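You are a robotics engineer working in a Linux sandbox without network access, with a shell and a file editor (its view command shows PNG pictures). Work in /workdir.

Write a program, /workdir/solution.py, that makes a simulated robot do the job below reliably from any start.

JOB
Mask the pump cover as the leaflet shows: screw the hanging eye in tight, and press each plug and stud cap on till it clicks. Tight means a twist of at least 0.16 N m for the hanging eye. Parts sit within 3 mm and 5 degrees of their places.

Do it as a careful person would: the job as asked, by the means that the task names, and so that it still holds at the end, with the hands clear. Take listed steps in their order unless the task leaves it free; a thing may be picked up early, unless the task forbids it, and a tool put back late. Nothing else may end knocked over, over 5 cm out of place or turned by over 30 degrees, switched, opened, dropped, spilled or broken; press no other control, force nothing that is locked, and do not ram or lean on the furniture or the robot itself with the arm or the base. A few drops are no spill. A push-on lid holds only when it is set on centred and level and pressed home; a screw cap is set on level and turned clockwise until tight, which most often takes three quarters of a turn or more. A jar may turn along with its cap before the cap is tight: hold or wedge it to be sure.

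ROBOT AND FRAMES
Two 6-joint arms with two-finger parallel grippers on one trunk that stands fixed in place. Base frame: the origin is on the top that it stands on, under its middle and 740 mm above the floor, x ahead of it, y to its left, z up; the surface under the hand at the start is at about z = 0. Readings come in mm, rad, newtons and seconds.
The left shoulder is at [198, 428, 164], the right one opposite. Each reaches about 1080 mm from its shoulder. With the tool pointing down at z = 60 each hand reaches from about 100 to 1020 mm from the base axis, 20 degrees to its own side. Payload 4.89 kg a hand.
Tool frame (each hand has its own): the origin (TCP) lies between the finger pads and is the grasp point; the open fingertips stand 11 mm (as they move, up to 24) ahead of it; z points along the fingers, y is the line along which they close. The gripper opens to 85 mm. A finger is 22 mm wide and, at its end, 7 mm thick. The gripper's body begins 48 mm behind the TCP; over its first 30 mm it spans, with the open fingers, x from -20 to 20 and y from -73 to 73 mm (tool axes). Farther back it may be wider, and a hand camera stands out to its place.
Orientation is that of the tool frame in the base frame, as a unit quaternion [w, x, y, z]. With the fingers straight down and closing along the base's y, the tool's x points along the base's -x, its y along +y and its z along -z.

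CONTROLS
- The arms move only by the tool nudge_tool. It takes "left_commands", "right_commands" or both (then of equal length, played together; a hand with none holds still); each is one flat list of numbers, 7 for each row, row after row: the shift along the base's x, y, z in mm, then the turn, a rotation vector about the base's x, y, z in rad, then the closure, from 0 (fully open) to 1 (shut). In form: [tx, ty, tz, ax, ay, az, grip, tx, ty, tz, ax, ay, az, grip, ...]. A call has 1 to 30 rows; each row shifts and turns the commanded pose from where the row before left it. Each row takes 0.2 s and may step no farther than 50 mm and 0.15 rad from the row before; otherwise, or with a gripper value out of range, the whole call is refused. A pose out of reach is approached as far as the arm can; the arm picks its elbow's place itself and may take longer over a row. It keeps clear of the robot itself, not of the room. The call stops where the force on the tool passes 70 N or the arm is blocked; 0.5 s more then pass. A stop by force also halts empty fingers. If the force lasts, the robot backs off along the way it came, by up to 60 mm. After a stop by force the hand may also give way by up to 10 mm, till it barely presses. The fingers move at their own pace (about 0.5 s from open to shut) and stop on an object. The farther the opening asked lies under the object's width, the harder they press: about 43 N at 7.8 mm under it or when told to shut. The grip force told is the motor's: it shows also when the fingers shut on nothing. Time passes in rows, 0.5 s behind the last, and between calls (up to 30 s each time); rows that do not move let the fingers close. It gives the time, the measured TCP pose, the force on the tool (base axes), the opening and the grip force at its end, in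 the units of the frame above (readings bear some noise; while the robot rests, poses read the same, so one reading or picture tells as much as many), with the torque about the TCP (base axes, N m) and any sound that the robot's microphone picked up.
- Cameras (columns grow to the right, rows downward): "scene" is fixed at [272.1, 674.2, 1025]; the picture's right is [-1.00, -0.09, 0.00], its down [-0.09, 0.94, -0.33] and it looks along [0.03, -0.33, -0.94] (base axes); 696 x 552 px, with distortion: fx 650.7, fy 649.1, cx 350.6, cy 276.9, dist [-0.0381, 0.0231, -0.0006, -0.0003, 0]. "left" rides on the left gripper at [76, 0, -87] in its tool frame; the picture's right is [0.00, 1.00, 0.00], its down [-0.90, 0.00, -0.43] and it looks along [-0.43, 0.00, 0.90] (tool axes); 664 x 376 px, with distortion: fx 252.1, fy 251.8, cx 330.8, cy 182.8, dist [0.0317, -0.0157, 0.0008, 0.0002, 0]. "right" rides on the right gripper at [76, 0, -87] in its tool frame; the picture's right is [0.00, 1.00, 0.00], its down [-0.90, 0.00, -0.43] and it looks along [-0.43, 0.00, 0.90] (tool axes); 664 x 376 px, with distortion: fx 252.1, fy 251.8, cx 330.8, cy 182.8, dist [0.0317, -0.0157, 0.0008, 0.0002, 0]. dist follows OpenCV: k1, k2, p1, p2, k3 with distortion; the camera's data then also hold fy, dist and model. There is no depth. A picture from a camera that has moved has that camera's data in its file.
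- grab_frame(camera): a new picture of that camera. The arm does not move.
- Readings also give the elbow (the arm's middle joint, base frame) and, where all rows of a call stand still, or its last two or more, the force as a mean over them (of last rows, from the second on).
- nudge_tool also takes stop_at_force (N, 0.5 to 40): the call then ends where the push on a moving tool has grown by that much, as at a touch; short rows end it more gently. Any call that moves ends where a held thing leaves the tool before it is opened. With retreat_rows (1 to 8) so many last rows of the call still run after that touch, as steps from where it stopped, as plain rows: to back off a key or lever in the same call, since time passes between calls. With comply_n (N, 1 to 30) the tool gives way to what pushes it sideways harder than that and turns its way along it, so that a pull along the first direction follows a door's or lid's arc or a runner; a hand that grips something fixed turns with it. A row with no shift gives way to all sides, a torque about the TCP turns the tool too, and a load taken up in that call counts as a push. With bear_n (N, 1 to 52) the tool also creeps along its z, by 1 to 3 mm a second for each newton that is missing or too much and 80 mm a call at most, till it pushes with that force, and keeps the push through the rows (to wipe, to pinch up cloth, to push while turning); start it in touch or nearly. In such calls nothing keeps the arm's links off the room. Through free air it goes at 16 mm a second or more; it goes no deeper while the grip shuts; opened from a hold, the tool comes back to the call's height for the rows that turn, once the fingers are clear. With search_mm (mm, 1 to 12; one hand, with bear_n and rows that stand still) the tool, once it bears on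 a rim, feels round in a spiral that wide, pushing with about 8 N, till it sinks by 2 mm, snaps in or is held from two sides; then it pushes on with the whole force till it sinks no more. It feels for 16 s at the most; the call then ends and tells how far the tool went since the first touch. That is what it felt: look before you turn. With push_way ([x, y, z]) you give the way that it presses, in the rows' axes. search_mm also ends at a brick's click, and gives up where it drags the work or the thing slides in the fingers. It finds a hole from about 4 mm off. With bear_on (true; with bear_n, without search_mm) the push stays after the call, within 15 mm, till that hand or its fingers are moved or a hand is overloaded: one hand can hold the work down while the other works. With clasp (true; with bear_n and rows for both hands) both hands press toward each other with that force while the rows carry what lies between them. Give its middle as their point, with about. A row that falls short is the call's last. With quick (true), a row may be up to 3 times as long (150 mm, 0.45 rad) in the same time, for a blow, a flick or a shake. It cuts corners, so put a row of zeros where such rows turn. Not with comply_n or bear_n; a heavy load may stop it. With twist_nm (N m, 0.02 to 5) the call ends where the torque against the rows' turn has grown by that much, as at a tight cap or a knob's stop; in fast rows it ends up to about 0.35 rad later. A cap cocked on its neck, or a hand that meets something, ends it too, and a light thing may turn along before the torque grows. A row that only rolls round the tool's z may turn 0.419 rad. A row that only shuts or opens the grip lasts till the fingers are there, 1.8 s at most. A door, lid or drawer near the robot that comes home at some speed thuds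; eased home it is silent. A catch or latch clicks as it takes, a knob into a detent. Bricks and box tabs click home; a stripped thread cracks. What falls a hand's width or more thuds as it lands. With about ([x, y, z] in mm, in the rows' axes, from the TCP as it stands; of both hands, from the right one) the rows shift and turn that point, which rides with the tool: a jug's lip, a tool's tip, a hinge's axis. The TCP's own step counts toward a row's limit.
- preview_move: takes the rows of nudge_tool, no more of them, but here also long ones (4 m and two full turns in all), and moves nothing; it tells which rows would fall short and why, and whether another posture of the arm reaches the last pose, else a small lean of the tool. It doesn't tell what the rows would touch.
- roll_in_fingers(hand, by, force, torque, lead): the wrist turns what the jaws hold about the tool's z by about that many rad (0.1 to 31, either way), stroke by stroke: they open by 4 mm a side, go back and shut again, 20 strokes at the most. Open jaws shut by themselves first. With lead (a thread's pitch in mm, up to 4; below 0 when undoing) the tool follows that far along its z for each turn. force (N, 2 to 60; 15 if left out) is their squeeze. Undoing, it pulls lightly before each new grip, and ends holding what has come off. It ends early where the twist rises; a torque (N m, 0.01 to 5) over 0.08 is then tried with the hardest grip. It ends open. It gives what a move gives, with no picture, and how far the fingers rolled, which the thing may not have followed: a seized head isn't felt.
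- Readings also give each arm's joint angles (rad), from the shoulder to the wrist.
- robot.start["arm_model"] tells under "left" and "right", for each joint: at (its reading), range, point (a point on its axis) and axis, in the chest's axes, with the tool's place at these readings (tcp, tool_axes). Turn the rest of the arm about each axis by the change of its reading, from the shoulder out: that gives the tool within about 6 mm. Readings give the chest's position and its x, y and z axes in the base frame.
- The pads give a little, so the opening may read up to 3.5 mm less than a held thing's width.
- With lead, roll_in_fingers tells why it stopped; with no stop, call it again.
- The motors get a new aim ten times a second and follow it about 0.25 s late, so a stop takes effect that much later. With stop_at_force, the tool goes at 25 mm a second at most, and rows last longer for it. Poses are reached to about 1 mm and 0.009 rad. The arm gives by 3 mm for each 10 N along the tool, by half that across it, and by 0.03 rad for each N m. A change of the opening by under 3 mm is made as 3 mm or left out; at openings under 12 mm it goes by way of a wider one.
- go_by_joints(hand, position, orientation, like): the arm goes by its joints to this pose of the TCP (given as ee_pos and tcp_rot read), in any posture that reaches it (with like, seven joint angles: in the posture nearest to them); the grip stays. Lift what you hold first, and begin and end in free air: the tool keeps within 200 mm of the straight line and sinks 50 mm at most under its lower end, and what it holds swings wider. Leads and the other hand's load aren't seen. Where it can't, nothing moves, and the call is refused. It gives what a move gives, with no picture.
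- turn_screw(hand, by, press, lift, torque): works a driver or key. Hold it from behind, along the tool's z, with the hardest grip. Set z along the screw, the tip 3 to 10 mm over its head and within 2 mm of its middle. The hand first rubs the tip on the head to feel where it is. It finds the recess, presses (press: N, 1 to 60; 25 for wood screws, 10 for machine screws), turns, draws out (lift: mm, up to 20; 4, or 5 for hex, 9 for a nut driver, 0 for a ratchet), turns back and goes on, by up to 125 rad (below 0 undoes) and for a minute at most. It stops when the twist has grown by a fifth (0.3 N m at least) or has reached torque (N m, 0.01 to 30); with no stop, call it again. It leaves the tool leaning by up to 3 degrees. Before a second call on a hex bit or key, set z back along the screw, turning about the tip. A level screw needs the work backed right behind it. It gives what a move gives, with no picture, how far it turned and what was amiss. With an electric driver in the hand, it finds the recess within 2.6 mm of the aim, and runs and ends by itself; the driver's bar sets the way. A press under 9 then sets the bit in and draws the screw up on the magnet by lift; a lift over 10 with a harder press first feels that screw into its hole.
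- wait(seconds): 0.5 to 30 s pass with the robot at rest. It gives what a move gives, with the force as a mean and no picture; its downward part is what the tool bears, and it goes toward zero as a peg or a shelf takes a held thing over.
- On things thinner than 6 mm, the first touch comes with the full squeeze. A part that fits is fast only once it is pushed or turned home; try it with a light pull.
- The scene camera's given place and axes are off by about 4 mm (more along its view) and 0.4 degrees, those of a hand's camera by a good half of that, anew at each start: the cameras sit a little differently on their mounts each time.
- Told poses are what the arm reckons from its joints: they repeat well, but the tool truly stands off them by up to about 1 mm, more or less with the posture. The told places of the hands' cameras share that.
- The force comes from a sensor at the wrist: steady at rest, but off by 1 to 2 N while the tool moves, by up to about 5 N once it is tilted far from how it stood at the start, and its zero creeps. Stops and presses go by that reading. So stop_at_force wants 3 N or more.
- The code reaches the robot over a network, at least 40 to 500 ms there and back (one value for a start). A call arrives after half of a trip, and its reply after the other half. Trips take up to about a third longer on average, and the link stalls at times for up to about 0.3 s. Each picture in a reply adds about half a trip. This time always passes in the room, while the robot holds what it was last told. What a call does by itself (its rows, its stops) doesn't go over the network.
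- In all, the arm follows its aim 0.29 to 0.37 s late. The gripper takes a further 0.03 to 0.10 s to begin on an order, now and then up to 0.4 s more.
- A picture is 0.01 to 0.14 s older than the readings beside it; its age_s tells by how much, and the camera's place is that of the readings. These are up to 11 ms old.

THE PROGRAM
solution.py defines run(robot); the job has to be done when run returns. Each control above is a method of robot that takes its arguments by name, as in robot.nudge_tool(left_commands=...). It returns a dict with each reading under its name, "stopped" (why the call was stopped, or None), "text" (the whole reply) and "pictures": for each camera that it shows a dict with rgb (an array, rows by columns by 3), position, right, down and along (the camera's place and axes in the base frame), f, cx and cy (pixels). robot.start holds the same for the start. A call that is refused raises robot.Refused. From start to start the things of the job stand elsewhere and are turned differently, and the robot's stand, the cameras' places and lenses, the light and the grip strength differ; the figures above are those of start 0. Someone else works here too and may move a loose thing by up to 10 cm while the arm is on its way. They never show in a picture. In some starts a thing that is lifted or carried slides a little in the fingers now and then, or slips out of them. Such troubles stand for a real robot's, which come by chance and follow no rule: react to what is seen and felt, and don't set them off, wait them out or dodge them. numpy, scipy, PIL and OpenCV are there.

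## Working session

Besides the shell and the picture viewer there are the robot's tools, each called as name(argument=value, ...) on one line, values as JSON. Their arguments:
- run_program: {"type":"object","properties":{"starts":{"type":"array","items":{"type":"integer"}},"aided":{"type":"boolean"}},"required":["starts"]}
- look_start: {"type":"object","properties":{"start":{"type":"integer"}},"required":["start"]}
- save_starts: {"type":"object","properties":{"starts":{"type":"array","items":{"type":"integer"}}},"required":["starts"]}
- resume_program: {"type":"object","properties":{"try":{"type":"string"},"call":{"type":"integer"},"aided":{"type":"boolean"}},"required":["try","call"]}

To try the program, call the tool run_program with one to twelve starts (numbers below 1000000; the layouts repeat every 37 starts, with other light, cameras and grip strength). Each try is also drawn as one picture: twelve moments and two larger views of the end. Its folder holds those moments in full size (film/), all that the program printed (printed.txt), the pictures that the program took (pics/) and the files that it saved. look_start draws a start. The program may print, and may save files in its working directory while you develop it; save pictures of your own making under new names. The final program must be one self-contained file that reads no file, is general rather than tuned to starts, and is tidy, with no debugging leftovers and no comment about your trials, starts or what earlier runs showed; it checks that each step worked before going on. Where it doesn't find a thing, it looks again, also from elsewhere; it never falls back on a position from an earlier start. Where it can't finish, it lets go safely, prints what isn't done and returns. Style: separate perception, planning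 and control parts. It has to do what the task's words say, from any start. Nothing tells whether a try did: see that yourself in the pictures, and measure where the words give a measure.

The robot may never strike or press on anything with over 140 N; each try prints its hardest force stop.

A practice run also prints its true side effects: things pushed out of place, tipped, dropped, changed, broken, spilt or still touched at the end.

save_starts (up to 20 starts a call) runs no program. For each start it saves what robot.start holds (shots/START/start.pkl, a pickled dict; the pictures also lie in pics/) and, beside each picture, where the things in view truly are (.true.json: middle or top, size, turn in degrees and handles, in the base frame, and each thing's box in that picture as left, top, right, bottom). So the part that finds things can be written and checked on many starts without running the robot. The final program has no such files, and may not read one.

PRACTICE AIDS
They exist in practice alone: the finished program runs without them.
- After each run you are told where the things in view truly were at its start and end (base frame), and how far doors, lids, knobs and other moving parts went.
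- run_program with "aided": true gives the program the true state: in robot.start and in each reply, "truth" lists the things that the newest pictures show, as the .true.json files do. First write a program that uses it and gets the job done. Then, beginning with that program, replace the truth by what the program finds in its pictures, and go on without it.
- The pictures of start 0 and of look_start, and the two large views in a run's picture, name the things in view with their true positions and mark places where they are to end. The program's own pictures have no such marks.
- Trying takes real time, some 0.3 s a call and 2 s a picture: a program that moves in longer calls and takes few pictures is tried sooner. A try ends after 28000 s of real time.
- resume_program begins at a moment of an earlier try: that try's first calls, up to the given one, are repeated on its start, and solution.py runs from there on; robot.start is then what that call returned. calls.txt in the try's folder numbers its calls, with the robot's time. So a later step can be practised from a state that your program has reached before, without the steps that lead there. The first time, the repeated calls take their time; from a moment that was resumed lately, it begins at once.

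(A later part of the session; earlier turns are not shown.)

```bash
cd /workdir && cat dev/src/00_head.py dev/src/10_models.py
```

```text
"""Mask a pump cover: hanging eye, large plug, two small plugs, four stud caps, in that order.

The arm nearer to the cover looks the bench over with its hand camera, and calibrates that camera
on the cover. It takes each part with a slanted hand, turns it upright and stands it in its seat.
Then it comes from above, to screw the eye tight or to press a plug or cap till it snaps.
Lengths are in mm and angles in rad; places are in the base frame unless said otherwise.
"""
from dataclasses import dataclass, field, replace
from functools import cached_property, lru_cache
from itertools import islice, product

import cv2
import numpy as np
from numpy.linalg import norm
from scipy.ndimage import map_coordinates
from scipy.optimize import least_squares
from scipy.spatial.transform import Rotation


class Failure(Exception):
    """A step that did not work out."""


# ======================================================================================
# Geometry
# ======================================================================================

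EX, EY, UP = np.eye(3)
rad = np.radians


def unit(v):
    v = np.asarray(v, float)
    return v / np.maximum(norm(v, axis=-1, keepdims=True), 1e-12)


def dot(a, b):
    return (a * b).sum(-1)


def turn(vector):
    return Rotation.from_rotvec(vector).as_matrix()


def turn_vector(matrix):
    return Rotation.from_matrix(matrix).as_rotvec()


def heading(azimuth):
    return np.stack([np.cos(azimuth), np.sin(azimuth), np.zeros_like(azimuth, float)], -1)


def azimuth_of(v):
    return float(np.arctan2(v[1], v[0]))


def angle_between(a, b):
    return float(np.arccos(np.clip(unit(a) @ unit(b), -1, 1)))


def around(count):
    return np.arange(count) * 2 * np.pi / count


def at_height(point, z):
    return np.array([point[0], point[1], z], float)


def axes_from(z, y=None):
    """Axes with the given z, and with y as near as may be to the given one (level if none)."""
    z = unit(z)
    if y is None:
        y = np.cross(UP, z) if abs(z[2]) < 0.999 else EY
    x = unit(np.cross(y, z))
    return np.column_stack([x, np.cross(z, x), z])


def pointing_down(azimuth, tilt=0.0):
    """Tool axes with the camera's side toward azimuth; a positive tilt swings the fingers that way."""
    return axes_from(-UP, np.cross(-UP, heading(azimuth))) @ turn(EY * tilt)


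@dataclass(frozen=True, eq=False)
class Pose:
    """A place with axes, or a row of many."""
    p: np.ndarray
    R: np.ndarray = field(default_factory=lambda: np.eye(3))

    @staticmethod
    def row(poses):
        return Pose(np.reshape([pose.p for pose in poses], (-1, 3)), np.reshape([pose.R for pose in poses], (-1, 3, 3)))

    def __getitem__(self, index):
        return Pose(self.p[index], self.R[index])

    def __matmul__(self, other):
        return Pose(self.p + (self.R @ other.p[..., None])[..., 0], self.R @ other.R)

    def __call__(self, points):
        return np.asarray(points, float) @ self.R.T + self.p

    def local(self, points):
        return (np.asarray(points, float) - self.p) @ self.R

    def inverse(self):
        back = np.swapaxes(self.R, -1, -2)
        return Pose(-(back @ self.p[..., None])[..., 0], back)

    def shifted(self, shift):
        return Pose(self.p + shift, self.R)

    def stepped(self, step):
        """Moved by a shift and a turn vector, both along its own axes."""
        return self @ Pose(np.asarray(step[:3], float), turn(step[3:6]))

    def toward(self, other, share):
        swing = turn_vector(other.R @ self.R.T)
        return Pose(self.p + share * (other.p - self.p), turn(share * swing) @ self.R)

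    def gap(self, other):
        return norm(other.p - self.p), norm(turn_vector(other.R @ self.R.T))

    @property
    def axis(self):
        return self.R[..., 2]


def flat_pose(x, y, yaw, z=0.0):
    return Pose(np.array([x, y, z], float), turn(UP * yaw))


def prism_distance(local, half, radius):
    q = np.abs(local) - half
    side = (np.hypot(np.maximum(q[..., 0], 0), np.maximum(q[..., 1], 0))
            + np.minimum(np.maximum(q[..., 0], q[..., 1]), 0) - radius)
    return np.hypot(np.maximum(side, 0), np.maximum(q[..., 2], 0)) + np.minimum(np.maximum(side, q[..., 2]), 0)


@dataclass(frozen=True, eq=False)
class Solid:
    """A prism along its own z with a rounded rectangle as its section: a box, a rod or a plate."""
    pose: Pose
    half: tuple
    radius: float = 0.0

    def moved(self, pose):
        return Solid(pose @ self.pose, self.half, self.radius)

    def distance(self, points):
        return prism_distance(self.pose.local(points), self.half, self.radius)

    @cached_property
    def corners(self):
        rim = [np.sign(d) * self.half + self.radius * d for d in heading(around(12) + 0.1)]
        return self.pose([p + UP * z for p in rim for z in (-self.half[2], self.half[2])])


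def moved(solids, pose):
    return [solid.moved(pose) for solid in solids]


def box(xs, ys, zs, radius=0.0):
    spans = np.array([xs, ys, zs], float)
    half = np.abs(spans[:, 1] - spans[:, 0]) / 2 - [radius, radius, 0]
    return Solid(Pose(spans.mean(1)), tuple(half), radius)


def rod(start, end, radius):
    start, end = np.asarray(start, float), np.asarray(end, float)
    return Solid(Pose((start + end) / 2, axes_from(end - start)), (0, 0, norm(end - start) / 2), radius)


def pillar(x, y, top, radius):
    return rod((x, y, 0), (x, y, top), radius)


# ======================================================================================
# Shapes of the things and of the robot
# ======================================================================================

@dataclass(frozen=True)
class Kind:
    """A sort of part. Its z axis points up when it is fitted; its origin is its (ring's) middle."""
    name: str
    profile: tuple      # (height, radius) from the lower end up
    colour: str
    rest_slope: float = 0.0     # of its axis, as it lies on its side
    rest_height: float = 0.0    # of its origin, as it lies on its side

    @property
    def foot(self):
        return -self.profile[0][0]

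    @property
    def top(self):
        return RING_RADIUS + RING_TUBE if self is EYE else self.profile[-1][0]

    @property
    def girth(self):
        return 2 * (self.top if self is EYE else max(radius for _, radius in self.profile))

    def radius_at(self, height):
        return float(np.interp(height, *np.transpose(self.profile)))


RING_RADIUS, RING_TUBE = 14.0, 3.9      # the eye's ring lies in its own y-z plane
THREAD_PITCH = 1.25
EYE = Kind("hanging eye", ((-35, 4), (-22.1, 4), (-22, 10), (-19, 9.6), (-16, 7.8), (-14, 5.5)), "steel", rad(-10), 6.6)
LARGE_PLUG = Kind("large plug", ((-16.5, 14.3), (16.5, 19.0)), "red", rad(8), 16.5)
SMALL_PLUG = Kind("small plug", ((-15.4, 5.45), (15.4, 9.55)), "blue", rad(7.6), 7.4)
CAP = Kind("stud cap", ((-14.25, 6.85), (11.0, 6.85), (14.25, 4.85)), "green", 0.0, 7.0)
CAP_SEAM = 6.5      # the height of a thin dark line round the cap
COLOURED = (LARGE_PLUG, SMALL_PLUG, CAP)


@dataclass(frozen=True)
class Seat:
    """Where a part goes, in the cover's frame."""
    kind: Kind
    mouth: tuple    # the middle of the bore's rim or of the stud's tip
    depth: float    # how far past the mouth the part's lower end comes by its own weight
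    entry: float    # how far the hand leads it in
    travel: float = 1.0     # from where it comes by its weight to home


STUDS = [(x, y) for x in (-86, 86) for y in (-51, 51)]
SEATS = ([Seat(EYE, (0, 52, 30), 7.0, 6.0, 5.0), Seat(LARGE_PLUG, (0, -12, 50), 12.5, 9.0)]
         + [Seat(SMALL_PLUG, (x, 0, 38), 10.5, 7.0) for x in (-68, 68)]
         + [Seat(CAP, (x, y, 35), 18.3, 9.0) for x, y in STUDS])

# The cover's machined edges as (x, y, z, radius), and its plate as (half length, half width, height).
COVER_CIRCLES = ([(0, -12, 50, r) for r in (16.4, 29.4)] + [(0, 52, 30, r) for r in (3.3, 11.5)]
                 + [(x, 0, 38, r) for x in (-68, 68) for r in (6.8, 15.0)] + [(x, y, 15, 10.1) for x, y in STUDS])
COVER_BORES = COVER_CIRCLES[0:8:2]
COVER_PLATE = (109.5, 74.5, 11.5)
COVER_BOSSES = [pillar(0, -12, 50, 29), pillar(0, 52, 30, 11), pillar(-68, 0, 38, 14.5), pillar(68, 0, 38, 14.5)]
COVER_STUDS = [pillar(x, y, 35, 4) for x, y in STUDS]
COVER_SOLIDS = ([box((-110, 110), (-75, 75), (0, 12), 16), box((-68, 68), (-5, 5), (0, 26))]
                + COVER_BOSSES + COVER_STUDS + [pillar(x, y, 15, 10) for x, y in STUDS])

# The leaflet's sheet leans back toward its own +y; its origin is the middle of its foot.
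SHEET_HALF_WIDTH, SHEET_RISE = 210.0, np.array([0, 134.0, 265.0])
LEAFLET_SOLIDS = [Solid(Pose(SHEET_RISE / 2, axes_from(SHEET_RISE)), (1, SHEET_HALF_WIDTH, norm(SHEET_RISE) / 2), 6),
                  box((-200, 200), (70, 195), (0, 130)), box((-200, 200), (20, 195), (0, 30))]

# The wooden holders as (half length, half width, height), with their holes or pegs as (x, y, radius).
BLOCK, BLOCK_HOLES = (65.0, 62.5, 21.0), [(-35, -25, 16.5), (-35, 35, 4.5), (30, -30, 7.5), (30, 30, 7.5)]
BOARD, BOARD_PEGS = (60.0, 60.0, 12.0), [(x, y, 3) for x in (-30, 30) for y in (-30, 30)]
BLOCK_SOLIDS = [box((-BLOCK[0], BLOCK[0]), (-BLOCK[1], BLOCK[1]), (0, BLOCK[2]))]
BOARD_SOLIDS = ([box((-BOARD[0], BOARD[0]), (-BOARD[1], BOARD[1]), (0, BOARD[2]))]
                + [pillar(x, y, 21, r) for x, y, r in BOARD_PEGS])

BENCH = box((-3000, 3000), (-3000, 3000), (-100, 0))
POST_SOLIDS = [pillar(0, 0, 50, 53), box((-105, 62), (-45, 45), (45, 105), 25), rod((-15, 0, 60), (-170, 0, 1000), 28)]

FULL_OPENING = 85.3
PAD_HALF_WIDTH = 11.0
CAMERA_IN_TOOL = Pose(np.array([76.0, 0, -87.0]), axes_from((-0.4305, 0, 0.9026), (-0.9026, 0, -0.4305)))
CAMERA_SLANT = rad(25.5)


def tip_reach(opening):
    """How far the fingertips stand ahead of the TCP; they swing on links of 57 mm."""
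    return 24.3 - 57.15 * (1 - np.sqrt(1 - (opening / 114.3 - 0.094) ** 2))


@lru_cache(maxsize=None)
def finger_solids(opening):
    """What the fingers hide from the hand's camera, in the tool frame."""
    tip, solids = tip_reach(opening), []
    for side in (-1, 1):
        inner = side * opening / 2
        solids += [box((-11, 11), (inner, inner + side * 7.5), (tip - 38, tip)),
                   box((-8, 8), (inner + side * 7, inner + side * 14), (tip - 38, tip - 1)),
                   box((-15, 15), (inner + side, inner + side * 27), (tip - 54, tip - 32))]
        for root, thick in ((14, 11), (58 + opening / 9, 11)):
            link = rod((0, inner + side * (10 if root < 20 else 22), tip - 42), (0, side * root, -66), thick)
            solids.append(replace(link, half=(0, 9, link.half[2])))
    return solids + [box((-20, 20), (-42, 42), (-70, -52))]


@lru_cache(maxsize=None)
def hand_balls(opening):
    """The hand as balls (x, y, z, radius) in the tool frame: tight at the pads, generous farther back."""
    tip, balls = tip_reach(opening), []
    for side in (-1, 1):
        inner = opening / 2
        balls += [(x, side * (inner + y), tip - z, 0) for x in np.linspace(-11, 11, 7) for y in (0, 3.5, 7)
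                  for z in (0, 3.5, 7, 11, 15, 20, 26, 32) if abs(x) == 11 or y != 3.5 or z == 0]
        balls += [(x, side * (inner + 9.5), tip - z, 4) for x in (-4, 4) for z in (10, 15, 20, 26, 32)]
        balls += [(x, side * (inner + y), tip - 45, 13) for x in (-5, 5) for y in (8, 18)]
        for share in (0.33, 0.66, 1):
            y, z = (inner + 18) * (1 - share) + (54 + opening / 7) * share, (tip - 45) * (1 - share) - (62 + opening / 4) * share
            balls += [(x, side * y, z, 14) for x in (-7, 7)]
        balls += [(0, side * 18, -70, 26), (-44, side * 8, -92, 18), (-44, side * 8, -109, 18)]
    balls += [(0, 0, -z, 45) for z in (118, 145, 175, 205, 240)] + [(84, 0, -98, 26), (55, 0, -113, 14)]
    return np.array(balls, float)


@lru_cache(maxsize=None)
def part_balls(kind):
    """A part as balls (x, y, z, radius) in its own frame."""
    low, high = kind.profile[0][0], kind.profile[-1][0]
    heights = np.linspace(low + kind.radius_at(low), high - kind.radius_at(high), 6)
    balls = [(0, 0, h, kind.radius_at(h)) for h in heights]
    if kind is EYE:
        balls += [(0, RING_RADIUS * c, RING_RADIUS * s, RING_TUBE) for c, s, _ in heading(around(20))]
    return np.array(balls, float)


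@dataclass(eq=False)
class Part:
    kind: Kind
    pose: Pose
    support: float = 0.0    # how much of its outline the pictures bear out, from 0 to 1
    likeness: float = 0.0   # how well they show its colour and shape, from 0 to 1

    def solids(self):
        pose, kind = self.pose, self.kind
        if kind is EYE:
            pieces = [((-RING_TUBE, 0, 0), (RING_TUBE, 0, 0), kind.top), (-22 * UP, -15 * UP, 10), (-35 * UP, -22 * UP, 4)]
        else:
            cuts = np.linspace(-kind.foot, kind.top, 2 if kind is CAP else 4)
            pieces = [(a * UP, b * UP, max(kind.radius_at(a), kind.radius_at(b))) for a, b in zip(cuts, cuts[1:])]
        return [rod(*piece).moved(pose) for piece in pieces]


class Chain:
    """Kinematics of one arm, with the elbow up and the wrist ahead. The left arm mirrors the right."""
    UPPER, FORE, OFFSET, WRIST, TOOL = 425.0, 392.0, 134.0, 100.0, 242.1

    def __init__(self, side, start):
        model = start["arm_model"][side]
        self.side, self.shoulder = side, np.add(model["point"][0], start["chest position"])
        self.mirror = np.array([1.0, 1.0 if side == "right" else -1.0, 1.0])
        self.limits = np.delete(model["range"], 2, axis=0) + [0.06, -0.06]
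        self.limits[4] = 0.4, np.pi - 0.4

    def frames(self, q):
        """For rows of joint angles: the tool's poses, and each link as (start, end, radius)."""
        pan, lift, bend, pitch, yaw, roll = np.atleast_2d(q).T[..., None]
        ahead = heading(pan[:, 0])
        side = np.cross(UP, ahead)
        elbow = self.UPPER * (np.sin(lift) * ahead + np.cos(lift) * UP)
        wrist = elbow + self.FORE * (np.sin(lift + bend) * ahead + np.cos(lift + bend) * UP)
        dip = lift + bend - pitch
        out = np.cos(dip) * ahead - np.sin(dip) * UP
        z = np.sin(yaw) * np.cross(side, out) + np.cos(yaw) * side
        x = -np.cos(roll) * out - np.sin(roll) * np.cross(z, out)
        knee = wrist + self.OFFSET * side
        hub = knee + self.WRIST * out
        links = [(0 * side - 150 * UP, 0 * side - 90 * UP, 72), (0 * side - 90 * UP, 0 * side + 20 * UP, 62),
                 (0 * side, 158 * side, 62), (138 * side, elbow + 138 * side, 54), (elbow + 150 * side, elbow, 60),
                 (elbow + 7 * side, wrist + 7 * side, 42), (wrist - 13 * side, knee, 44),
                 (knee - 10 * out, hub + 10 * out, 44), (hub - 20 * z, hub, 44)]
        m = self.mirror
        axes = np.stack([x, np.cross(z, x), z], -1) * m[:, None] * m
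        links = [(self.shoulder + a * m, self.shoulder + b * m, r) for a, b, r in links]
        return Pose(self.shoulder + (hub + self.TOOL * z) * m, axes), links

    def pose(self, q):
        return self.frames(q)[0][0]

    def joints(self, pose):
        """The joint angles for a tool pose or a row of them, whatever their limits. Out of reach the elbow is straight."""
        m = self.mirror
        x, _, z = np.moveaxis(pose.R * m[:, None] * m, -1, 0)
        hub = (pose.p - self.shoulder) * m - self.TOOL * z
        pan = np.arctan2(hub[..., 1], hub[..., 0]) - np.arcsin(self.OFFSET / np.maximum(norm(hub[..., :2], axis=-1), self.OFFSET))
        ahead = heading(pan)
        dip = np.arctan2(-dot(z, ahead), -z[..., 2])
        out = np.cos(dip)[..., None] * ahead - np.sin(dip)[..., None] * UP
        wrist = hub - self.WRIST * out
        reach, rise = dot(wrist, ahead), wrist[..., 2]
        bend = np.arccos(np.clip((reach ** 2 + rise ** 2 - self.UPPER ** 2 - self.FORE ** 2) / (2 * self.UPPER * self.FORE), -1, 1))
        lift = np.arctan2(reach, rise) - np.arctan2(self.FORE * np.sin(bend), self.UPPER + self.FORE * np.cos(bend))
        yaw = np.arccos(np.clip(dot(z, np.cross(UP, ahead)), -1, 1))
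        return np.stack([pan, lift, bend, lift + bend - dip, yaw, np.arctan2(-dot(x, np.cross(z, out)), -dot(x, out))], -1)

    def allowed(self, q):
        """Which rows of joint angles lie within the limits and clear of the singular postures."""
        q = np.atleast_2d(q)
        lift, fore = q[:, 1], q[:, 1] + q[:, 2]
        ahead = self.UPPER * np.sin(lift) + self.FORE * np.sin(fore) + self.WRIST * np.cos(fore - q[:, 3])
        return ((q >= self.limits[:, 0]) & (q <= self.limits[:, 1])).all(1) & (ahead > 70) & (q[:, 2] > 0.3)

    def solids(self, q):
        """The arm as solids, from its base out."""
        tools, links = self.frames(q)
        hand = [box((-60, 105), (-80, 80), (-125, -55)), box((-22, 22), (-80, 80), (-55, 25)), rod(-242 * UP, -120 * UP, 45)]
        return ([rod(a[0] - r * unit(b[0] - a[0]), b[0] + r * unit(b[0] - a[0]), r) for a, b, r in links]
                + [solid.moved(tools[0]) for solid in hand])
```

```bash
cd /workdir && cat dev/src/20_view.py dev/src/22_search.py dev/src/24_fit.py
```

```text
# ======================================================================================
# Perception: pictures
# ======================================================================================

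def share(excess, brightness, low, high):
    """How far a colour's excess, as a share of the brightness, has come from low to high."""
    return np.clip((excess / (brightness + 20) - low) / (high - low), 0, 1)


# Ways to read a picture. The tints are linear, for finding edges exactly; the others are for searching.
SHADES = {
    "red tint": lambda r, g, b: (r + b - 2 * g) / 12,
    "green tint": lambda r, g, b: (2 * g - r - b) / 12,
    "blue tint": lambda r, g, b: np.maximum(b - g, 0) / 6,
    "red": lambda r, g, b: share(np.minimum(r + b - 2 * g, r - g), r, 0.15, 0.45),
    "green": lambda r, g, b: share(g - np.maximum(r, b), g, 0.05, 0.3),
    "blue": lambda r, g, b: share(np.minimum(b - g, (b - r) * 0.7), b, 0.1, 0.33),
    "wood": lambda r, g, b: share(np.minimum(r - b, 2.5 * (g - b)), r, 0.15, 0.35) * np.clip((r - g) / 10, 0, 1),
    "light": lambda r, g, b: 4 * np.log((r + g + b) / 3 + 15),
    "yellow": lambda r, g, b: np.log((g + 5) / (b + 5)),
    "paper": lambda r, g, b: 1.5 * np.log(np.minimum(g, b) + 15),
    "steel": lambda r, g, b: 3 * np.log(b + 15) + 5 * np.log((b + 15) / (np.maximum(r, b) + 15)).clip(-9, -0.15),
}


class Mount:
    """How a camera truly sits, as a small step (shift, turn) from its told place."""
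    SPREAD = np.array([2.5, 2.5, 2.5, rad(0.25), rad(0.25), rad(0.25)])

    def __init__(self):
        self.step = np.zeros(6)


class View:
    """A picture of a hand's camera, with the tool's pose, its opening and the arm's lower links at that moment."""

    def __init__(self, picture, mount, tool, opening, links=()):
        self.rgb, self.mount, self.tool, self.opening, self.links = picture["rgb"], mount, tool, opening, list(links)
        self.told = Pose(np.array(picture["position"], float), axes_from(picture["along"], picture["down"]))
        self.focal = np.array([picture["f"], picture.get("fy", picture["f"])], float)
        self.centre = np.array([picture["cx"], picture["cy"]], float) - 0.5
        self.distortion = np.array(picture.get("dist", np.zeros(5)), float)
        self._shades = {}

    @property
    def camera(self):
        return self.told.stepped(self.mount.step)

    def project(self, points, camera=None):
        camera, points = camera or self.camera, np.asarray(points)
        precision = np.result_type(points, np.float32)
        across, down, depth = camera.R.T.astype(precision) @ (points.reshape(-1, 3) - camera.p.astype(precision)).T
        x, y = (np.where(depth > 1, offset / np.maximum(depth, 1), 2).clip(-2, 2) for offset in (across, down))
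        k1, k2, p1, p2, k3 = self.distortion.tolist()
        r2 = np.minimum(x * x + y * y, 2.6)
        gain = 1 + r2 * (k1 + r2 * (k2 + r2 * k3)) + 2 * (p2 * x + p1 * y)
        (fx, fy), (cx, cy) = self.focal.tolist(), self.centre.tolist()
        return np.stack([(x * gain + p2 * r2) * fx + cx, (y * gain + p1 * r2) * fy + cy], -1).reshape(*points.shape[:-1], 2)

    def rays(self, pixels):
        matrix = np.array([[self.focal[0], 0, self.centre[0]], [0, self.focal[1], self.centre[1]], [0, 0, 1]])
        flat = cv2.undistortPoints(np.asarray(pixels, float).reshape(-1, 1, 2), matrix, self.distortion).reshape(-1, 2)
        return unit(np.c_[flat, np.ones(len(flat))] @ self.camera.R.T)

    def on_level(self, pixels, z):
        """Where the rays of these pixels meet a level plane."""
        rays, eye = self.rays(pixels), self.camera.p
        return eye + rays * ((z - eye[2]) / np.minimum(rays[:, 2:], -1e-3))

    def scale(self, point):
        """Pixels to the mm at a point."""
        return self.focal[0] / max(self.camera.local(point)[2], 1.0)

    @staticmethod
    def sample(image, pixels):
        flat = np.asarray(pixels, np.float32).reshape(-1, 2)
        rows = np.pad(flat, ((0, 1024 - len(flat) % 1024), (0, 0))).reshape(-1, 1024, 2)
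        values = cv2.remap(image, rows, None, cv2.INTER_LINEAR, borderMode=cv2.BORDER_REPLICATE)
        return values.reshape(-1, *image.shape[2:])[:len(flat)].reshape(np.shape(pixels)[:-1] + image.shape[2:])

    def covered_by(self, solids, grow=0):
        """A mask of the pixels that these solids cover."""
        mask, camera = np.zeros(self.rgb.shape[:2], np.uint8), self.camera
        for solid in solids:
            corners = solid.corners[camera.local(solid.corners)[:, 2] > 10]
            if len(corners) > 2:
                cv2.fillConvexPoly(mask, cv2.convexHull(np.round(self.project(corners, camera)).astype(np.int32)), 1)
        return cv2.dilate(mask, cv2.getStructuringElement(cv2.MORPH_ELLIPSE, (2 * grow + 1,) * 2))

    @cached_property
    def clear(self):
        """1 where the picture shows the room rather than the hand's own fingers."""
        mask = np.ones(self.rgb.shape[:2], np.float32)
        mask -= self.covered_by([solid.moved(self.tool) for solid in finger_solids(round(self.opening))], 2)
        mask[:2], mask[-2:], mask[:, :2], mask[:, -2:] = 0, 0, 0, 0
        return mask

    def shows(self, points):
        return self.sample(self.clear, self.project(points)) > 0.99

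    def faces(self, point):
        """Whether a point lies in the picture, or not far outside of it."""
        across, down, depth = self.camera.local(point)
        return depth > 30 and abs(across) < 1.8 * depth and abs(down) < 1.2 * depth

    def shade(self, name):
        """The picture in one of the SHADES; not a number where the fingers are."""
        if name not in self._shades:
            red, green, blue = cv2.split(cv2.GaussianBlur(self.rgb.astype(np.float32), (0, 0), 0.6))
            self._shades[name] = np.where(self.clear > 0, SHADES[name](red, green, blue), np.nan).astype(np.float32)
        return self._shades[name]


# ======================================================================================
# Perception: searching for a thing by its pattern of light and shade
# ======================================================================================

@dataclass(frozen=True, eq=False)
class Pattern:
    """Pairs of points on a thing: in the given shade the first of a pair stands out against the second."""
    shade: str
    pairs: np.ndarray
    second_weight: float = 1.0


def circle_pairs(x, y, z, radius, gap, count):
    """Pairs across a level circle, from inside to outside; the other way with a gap below zero."""
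    return np.array([x, y, z]) + heading(around(count))[:, None] * np.array([[radius - gap], [radius + gap]])


def line_pairs(start, end, across, count):
    return np.linspace(start, end, count)[:, None] + np.array([np.negative(across), across])


def plate_pairs(length, width, height, gap, corner=6):
    """Pairs across the edge of a level rectangle."""
    sides = [line_pairs((corner - length, s * width, height), (length - corner, s * width, height), EY * s * gap, 7) for s in (-1, 1)]
    sides += [line_pairs((s * length, corner - width, height), (s * length, width - corner, height), EX * s * gap, 7) for s in (-1, 1)]
    return np.concatenate(sides)


def cover_pattern(gap):
    rims = [circle_pairs(x, y, z, r, min(gap, r - 1) * (-1 if (x, y, z, r) in COVER_BORES else 1), 12 if r > 15 else 6)
            for x, y, z, r in COVER_CIRCLES]
    return Pattern("light", np.concatenate(rims + [plate_pairs(*COVER_PLATE, gap * 1.5, 20)]))


def leaflet_pattern(gap):
    slope, width = unit(SHEET_RISE), EX * SHEET_HALF_WIDTH
    foot = line_pairs(-0.97 * width, 0.97 * width, -slope * gap, 24)
    sides = [line_pairs(s * width + 10 * slope, s * width + 190 * slope, EX * s * gap, 10) for s in (-1, 1)]
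    return Pattern("paper", np.concatenate([foot, *sides]))


def block_pattern(gap):
    holes = [circle_pairs(x, y, BLOCK[2], (r + gap) * 0.75, -(r + gap) * 0.5, 4) for x, y, r in BLOCK_HOLES]
    return Pattern("light", np.concatenate([plate_pairs(*BLOCK, gap), *holes]))


def board_pattern(gap):
    return Pattern("light", plate_pairs(*BOARD, gap))


def ring_pattern():
    spokes = heading(around(12))[:, [2, 0, 1]]
    return Pattern(EYE.colour, np.array([(RING_RADIUS * s, (RING_RADIUS + gap) * s) for s in spokes for gap in (-8, 8)]), 0.7)


def part_pattern(kind, gap=2.2):
    if kind is EYE:
        spokes = heading(around(14))[:, [2, 0, 1]]
        ring = [(RING_RADIUS * s, RING_RADIUS * s + 6.5 * way) for s in spokes for way in (s, -s, EX, -EX)
                if s[2] > -0.85 or way @ s <= 0]
        shank = [(h * UP + r * s, h * UP + (r + 7) * s) for h, r in ((-19, 6), (-20, 6), (-30, 0.5)) for s in heading(around(6))]
        return Pattern(kind.colour, np.array(ring + shank), 0.8)
    heights = np.linspace(gap - kind.foot, kind.top - gap, 4)
    sides = [circle_pairs(0, 0, h, kind.radius_at(h), gap, 8) for h in heights]
    ends = [circle_pairs(0, 0, h, kind.radius_at(h) * 0.6, 0, 5) + np.sign(h) * gap * np.array([-UP, UP])
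            for h in (-kind.foot, kind.top)]
    return Pattern(kind.colour, np.concatenate(sides + ends), 0.5)


def match(images, pattern, places, axes):
    """How well the pattern shows at each of many poses, from -1 to 1; images maps views to their shade."""
    scores = []
    for first in range(0, len(places), 1000):
        turned = pattern.pairs.reshape(-1, 3) @ np.swapaxes(axes[first:first + 1000], 1, 2)
        points = (places[first:first + 1000, None] + turned).astype(np.float32)
        total, seen = 0, 0
        for view, image in images.items():
            values = view.sample(image, view.project(points))
            contrast = np.tanh(values[:, 0::2] - pattern.second_weight * values[:, 1::2])
            total, seen = total + np.nansum(contrast, 1), seen + np.isfinite(contrast).sum(1)
        scores.append(total / np.maximum(seen, len(pattern.pairs) * (0.3 + 0.3 * len(images))))
    return np.concatenate(scores)


def best_matches(images, pattern, places, axes, count=1, apart=0.0):
    """The best poses among all the places, each taken with all the axes; no two of them alike."""
    places, axes = np.repeat(places, len(axes), 0), np.tile(axes, (len(places), 1, 1))
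    scores, found = match(images, pattern, places, axes), []
    while len(found) < count and np.isfinite(scores).any():
        best = scores.argmax()
        found.append(Pose(places[best], axes[best]))
        scores[norm(places - places[best], axis=1) + 20 * norm(axes - axes[best], axis=(1, 2)) <= apart] = -np.inf
    return found


def climb(images, pattern, pose, spread, rounds=6):
    """Improves a pose by ever smaller random steps (shift, turn along the base's axes); gives (score, pose)."""
    rng, score = np.random.default_rng(0), -1.0
    for scale in np.geomspace(1, 0.12, rounds):
        steps = rng.normal(0, scale, (40 * np.count_nonzero(spread), 6)) * spread
        steps[0] = 0
        places, axes = pose.p + steps[:, :3], turn(steps[:, 3:]) @ pose.R
        scores = match(images, pattern, places, axes)
        score, pose = float(scores.max()), Pose(places[scores.argmax()], axes[scores.argmax()])
    return score, pose


def level_spread(shift, yaw):
    return np.array([shift, shift, 0, 0, 0, yaw], float)


def grid(middle, radius, step):
    ticks = np.arange(-(radius // step), radius // step + 1) * step
    offsets = np.stack([*np.meshgrid(ticks, ticks), np.zeros((len(ticks),) * 2)], -1).reshape(-1, 3)
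    return middle + offsets[norm(offsets, axis=1) <= radius]


def yaws(angles):
    return turn(np.multiply.outer(angles, UP))


def shades_of(views, name, hidden=()):
    """The views in a shade, with what the arm and the hidden solids cover left out."""
    return {view: np.where(view.covered_by(view.links + list(hidden), 1) > 0, np.float32(np.nan), view.shade(name)) for view in views}


def blob_places(images, height, least_area):
    """Where the blobs of a colour lie, if they are at this height; least_area is in mm squared."""
    places = []
    for view, image in images.items():
        _, _, stats, middles = cv2.connectedComponentsWithStats((image > 0.5).astype(np.uint8))
        if len(middles) > 1:
            places += [place for place, area in zip(view.on_level(middles[1:], height), stats[1:, 4])
                       if area / view.scale(place) ** 2 > least_area and norm(place - view.camera.p) < 800]
    return places


def thinned(places, apart):
    kept = []
    for place in places:
        if all(norm(place - other) > apart for other in kept):
            kept.append(place)
    return kept


def find_cover(views, places):
    """The cover, if its large bore lies over one of the places: (score, pose)."""
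    images, (x, y, z, _) = shades_of(views, "light"), COVER_CIRCLES[0]
    rims = np.concatenate([circle_pairs(0, 0, z, r, gap, 8) for (*_, r), gap in zip(COVER_CIRCLES, (-5, 5))])
    found = []
    for bore in best_matches(images, Pattern("light", rims), places, np.eye(3)[None], 6, 20):
        axes = yaws(around(72))
        middles = bore.p - axes @ [x, y, 0]
        for best in np.argsort(-match(images, cover_pattern(4), middles, axes))[:2]:
            found.append(climb(images, cover_pattern(3), Pose(middles[best], axes[best]), level_spread(2, 0.03), 3))
    return max(found, key=lambda pair: pair[0])


def find_leaflet(views, places, facing):
    """The leaflet, if its foot is near one of the places and it leans about the given way: (score, pose)."""
    images = shades_of(views, "paper")
    axes = yaws(azimuth_of(facing) - np.pi / 2 + rad(np.arange(-36, 37, 6)))
    rough = best_matches(images, leaflet_pattern(12), places, axes, 4, 25)
    return max((climb(images, leaflet_pattern(4), pose, level_spread(8, 0.04)) for pose in rough), key=lambda pair: pair[0])


def find_holder(views, pattern, places):
    """A wooden holder near one of the places: (score, pose)."""
    images, found = shades_of(views, "light"), [(0.0, None)]
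    for place in places:
        for pose in best_matches(images, pattern(7), grid(at_height(place, 0), 18, 6), yaws(around(48)), 2, 15):
            pose = climb(images, pattern(4), pose, level_spread(3, 0.05), 3)[1]
            found.append(climb(images, pattern(2), pose, level_spread(1, 0.015), 4))
    return max(found, key=lambda pair: pair[0])


# ======================================================================================
# Perception: fitting a thing's outline to the edges in the pictures
# ======================================================================================

def image_normals(view, pose, points, tangents, outward):
    """Unit normals, in the picture, of an outline given in the thing's frame."""
    pixels = view.project(pose(points))
    along, out = (view.project(pose(points + 0.2 * way)) - pixels for way in (tangents, outward))
    normals = unit(along[:, ::-1] * [1, -1])
    return normals * np.sign((normals * out).sum(1, keepdims=True))


def cover_outline(view, pose):
    """The cover's machined edges: points in its frame, and their normals in the picture."""
    spokes = [heading(around(int(14 + 1.5 * r))) for *_, r in COVER_CIRCLES]
    points = np.vstack([np.array(centre) + r * s for (*centre, r), s in zip(COVER_CIRCLES, spokes)])
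    spokes = np.vstack(spokes)
    return points, image_normals(view, pose, points, np.cross(UP, spokes), spokes)


def hull_outline(view, pose, profile):
    """The silhouette of a convex turned shape, with a point for each mm."""
    rims = np.vstack([h * UP + r * heading(around(48)) for h, r in profile])
    pixels = view.project(pose(rims))
    hull = cv2.convexHull(pixels.astype(np.float32), returnPoints=False)[:, 0]
    hull = np.append(hull, hull[0])
    edges = np.diff(pixels[hull], axis=0)
    run = np.r_[0, np.cumsum(norm(edges, axis=1) + 1e-6)]
    marks = np.arange(0.5, run[-1] / view.scale(pose.p)) * view.scale(pose.p)
    points = np.column_stack([np.interp(marks, run, coordinate) for coordinate in rims[hull].T])
    return points, unit(edges[np.searchsorted(run, marks) - 1][:, ::-1] * [1, -1])


def eye_outline(view, pose):
    """The silhouettes of ring, collar and stem, where they do not overlap."""
    camera = pose.local(view.camera.p)
    spokes = heading(around(72))[:, [2, 0, 1]]
    tangents = np.cross(EX, spokes)
    across = unit(np.cross(tangents, RING_RADIUS * spokes - camera))
    spokes, tangents, across = np.tile(spokes, (2, 1)), np.tile(tangents, (2, 1)), np.vstack([across, -across])
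    ring = RING_RADIUS * spokes + RING_TUBE * across
    pieces = [(ring, image_normals(view, pose, ring, tangents, across)),
              hull_outline(view, pose, EYE.profile[2:]), hull_outline(view, pose, EYE.profile[:2])]
    points, normals = map(np.vstack, zip(*pieces))
    x, y, z = np.moveaxis(points[:, None] + unit(camera - points)[:, None] * np.arange(-36, 37, 1.5)[:, None], -1, 0)
    in_ring = np.hypot(np.hypot(y, z) - RING_RADIUS, x) < RING_TUBE - 0.3
    in_shank = np.hypot(x, y) < np.interp(z, *np.transpose(EYE.profile), left=0, right=0) - 0.3
    free = ~(in_ring | in_shank & (z > 0.3 - EYE.foot)).any(1)
    return points[free], normals[free]


def in_sight(view, points, solids):
    """Which points are hidden neither by the fingers nor by the solids."""
    lines = points[:, None] + unit(view.camera.p - points)[:, None] * np.arange(2, 70, 3.0)[:, None]
    seen = view.shows(points)
    for solid in solids:
        if solid.distance(points).min(initial=np.inf) < 70:
            seen &= solid.distance(lines).min(1) > -0.5
    return seen


def trace(view, shade, pixels, normals, reach, signed):
    """How far along each normal the strongest edge lies, in pixels; not a number where there is none."""
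    steps = np.arange(-reach - 2.5, reach + 2.51, 0.25)
    values = view.sample(view.shade(shade), pixels[:, None] + steps[:, None] * normals[:, None])
    fall, steps = np.nan_to_num(values[:, :-4] - values[:, 4:]), steps[2:-2]
    best = ((fall if signed else np.abs(fall)) * (np.abs(steps) <= reach) / (1 + (steps / reach) ** 2 / 2)).argmax(1)
    peak = fall[np.arange(len(fall)), best][:, None]
    weights = np.maximum(fall * np.sign(peak) - 0.5 * np.abs(peak), 0) * (np.abs(steps - steps[best, None]) <= 2)
    offsets = weights @ steps / (weights.sum(1) + 1e-9)
    strong = (peak if signed else np.abs(peak))[:, 0] > 0.12
    return np.where(strong & (np.abs(offsets) <= reach), offsets, np.nan)


@dataclass
class Fit:
    pose: Pose
    support: float      # the share of the visible outline that lies on an edge
    seen: int           # how many points of the outline were visible


def fit_outline(views, outline, shade, pose, slack, reaches, hiders=(), frame=np.eye(3), mount=None, starts=None):
    """Moves a pose till its outline lies on the edges within reach (mm).

    slack is how far it may shift and turn along the frame's axes. A mount that is given is adjusted too;
    starts then tell where the thing seems to be in each view.
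    """
    slack = np.r_[slack, Mount.SPREAD * (mount is not None)]
    free = np.flatnonzero(slack)
    state = np.r_[np.zeros(6), views[0].mount.step / Mount.SPREAD * (mount is not None)]

    def posed(x):
        step = x * slack
        return Pose(pose.p + frame @ step[:3], turn(frame @ step[3:6]) @ pose.R)

    def misses(x):
        at = posed(x)
        return np.concatenate([((view.project(at(points), view.told.stepped(x[6:] * slack[6:]) if mount else None)
                                 - targets) * normals).sum(1) for view, points, normals, targets in marks])

    for reach in reaches:
        marks, seen = [], 0
        for view, at in zip(views, starts or [posed(state)] * len(views)):
            if not view.faces(at.p):
                continue
            points, normals = outline(view, at)
            pixels, visible = view.project(at(points)), in_sight(view, at(points), hiders(at) if callable(hiders) else hiders)
            offsets = trace(view, shade, pixels, normals, max(1.5, round(reach * view.scale(at.p))), shade.endswith("tint"))
            found = visible & np.isfinite(offsets)
            marks.append((view, points[found], normals[found], (pixels + offsets[:, None] * normals)[found]))
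            seen += int(visible.sum())
        if not seen:
            return Fit(pose, 0.0, 0)
        miss = misses(state)
        slopes = np.column_stack([(misses(state + 1e-4 * np.eye(12)[k]) - miss) / 1e-4 for k in free])
        change = np.zeros(len(free))
        for width in np.geomspace(20 if starts else reach, max(reach / 4, 0.4), 6):
            weighted = slopes.T / (1 + ((miss + slopes @ change) / width) ** 2)
            change = -np.linalg.solve(weighted @ slopes + np.eye(len(free)), weighted @ miss + state[free])
        state[free] += change
        starts = None
        if mount:
            mount.step = state[6:] * slack[6:]
    support = np.exp(-0.5 * (misses(state) / 0.6) ** 2).sum() / seen
    return Fit(posed(state), float(support), seen)


def fit_cover(views, pose, reaches, others=(), **calibration):
    def hiders(at):
        return [solid.moved(at) for solid in COVER_BOSSES + COVER_STUDS] + list(others)

    return fit_outline(views, cover_outline, "light", pose, [10, 10, 0.05, 0, 0, 0.1], reaches, hiders, **calibration)


def calibrate(views, pose, others):
    """Finds the cover and the true mount of the camera together, from views that differ well."""
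    starts = []
    for view in views:
        rough = climb(shades_of([view], "light"), cover_pattern(4), pose, np.array([4, 4, 2, 0, 0, 0.01]), 4)[1]
        starts.append(fit_outline([view], cover_outline, "light", rough, [10, 10, 5, 0.02, 0.02, 0.1], (4, 3, 2)).pose)
    return fit_cover(views, at_bench(pose), (2, 2, 1.5, 1, 1), others, mount=views[0].mount, starts=starts)


def at_bench(pose):
    return Pose(at_height(pose.p, 0), pose.R)


def fit_part(views, kind, pose, slack, reaches, hiders=(), frame=np.eye(3)):
    if kind is EYE:
        return fit_outline(views, eye_outline, kind.colour, pose, slack, reaches, hiders, frame)
    return fit_outline(views, lambda view, at: hull_outline(view, at, kind.profile), f"{kind.colour} tint",
                       pose, slack, reaches, hiders, frame)


def fit_freely(views, kind, pose, reaches, hiders=(), shift=4.0, swing=0.2):
    return fit_part(views, kind, pose, [shift] * 3 + [swing, swing, swing * (kind is EYE)], reaches, hiders, pose.R)
```

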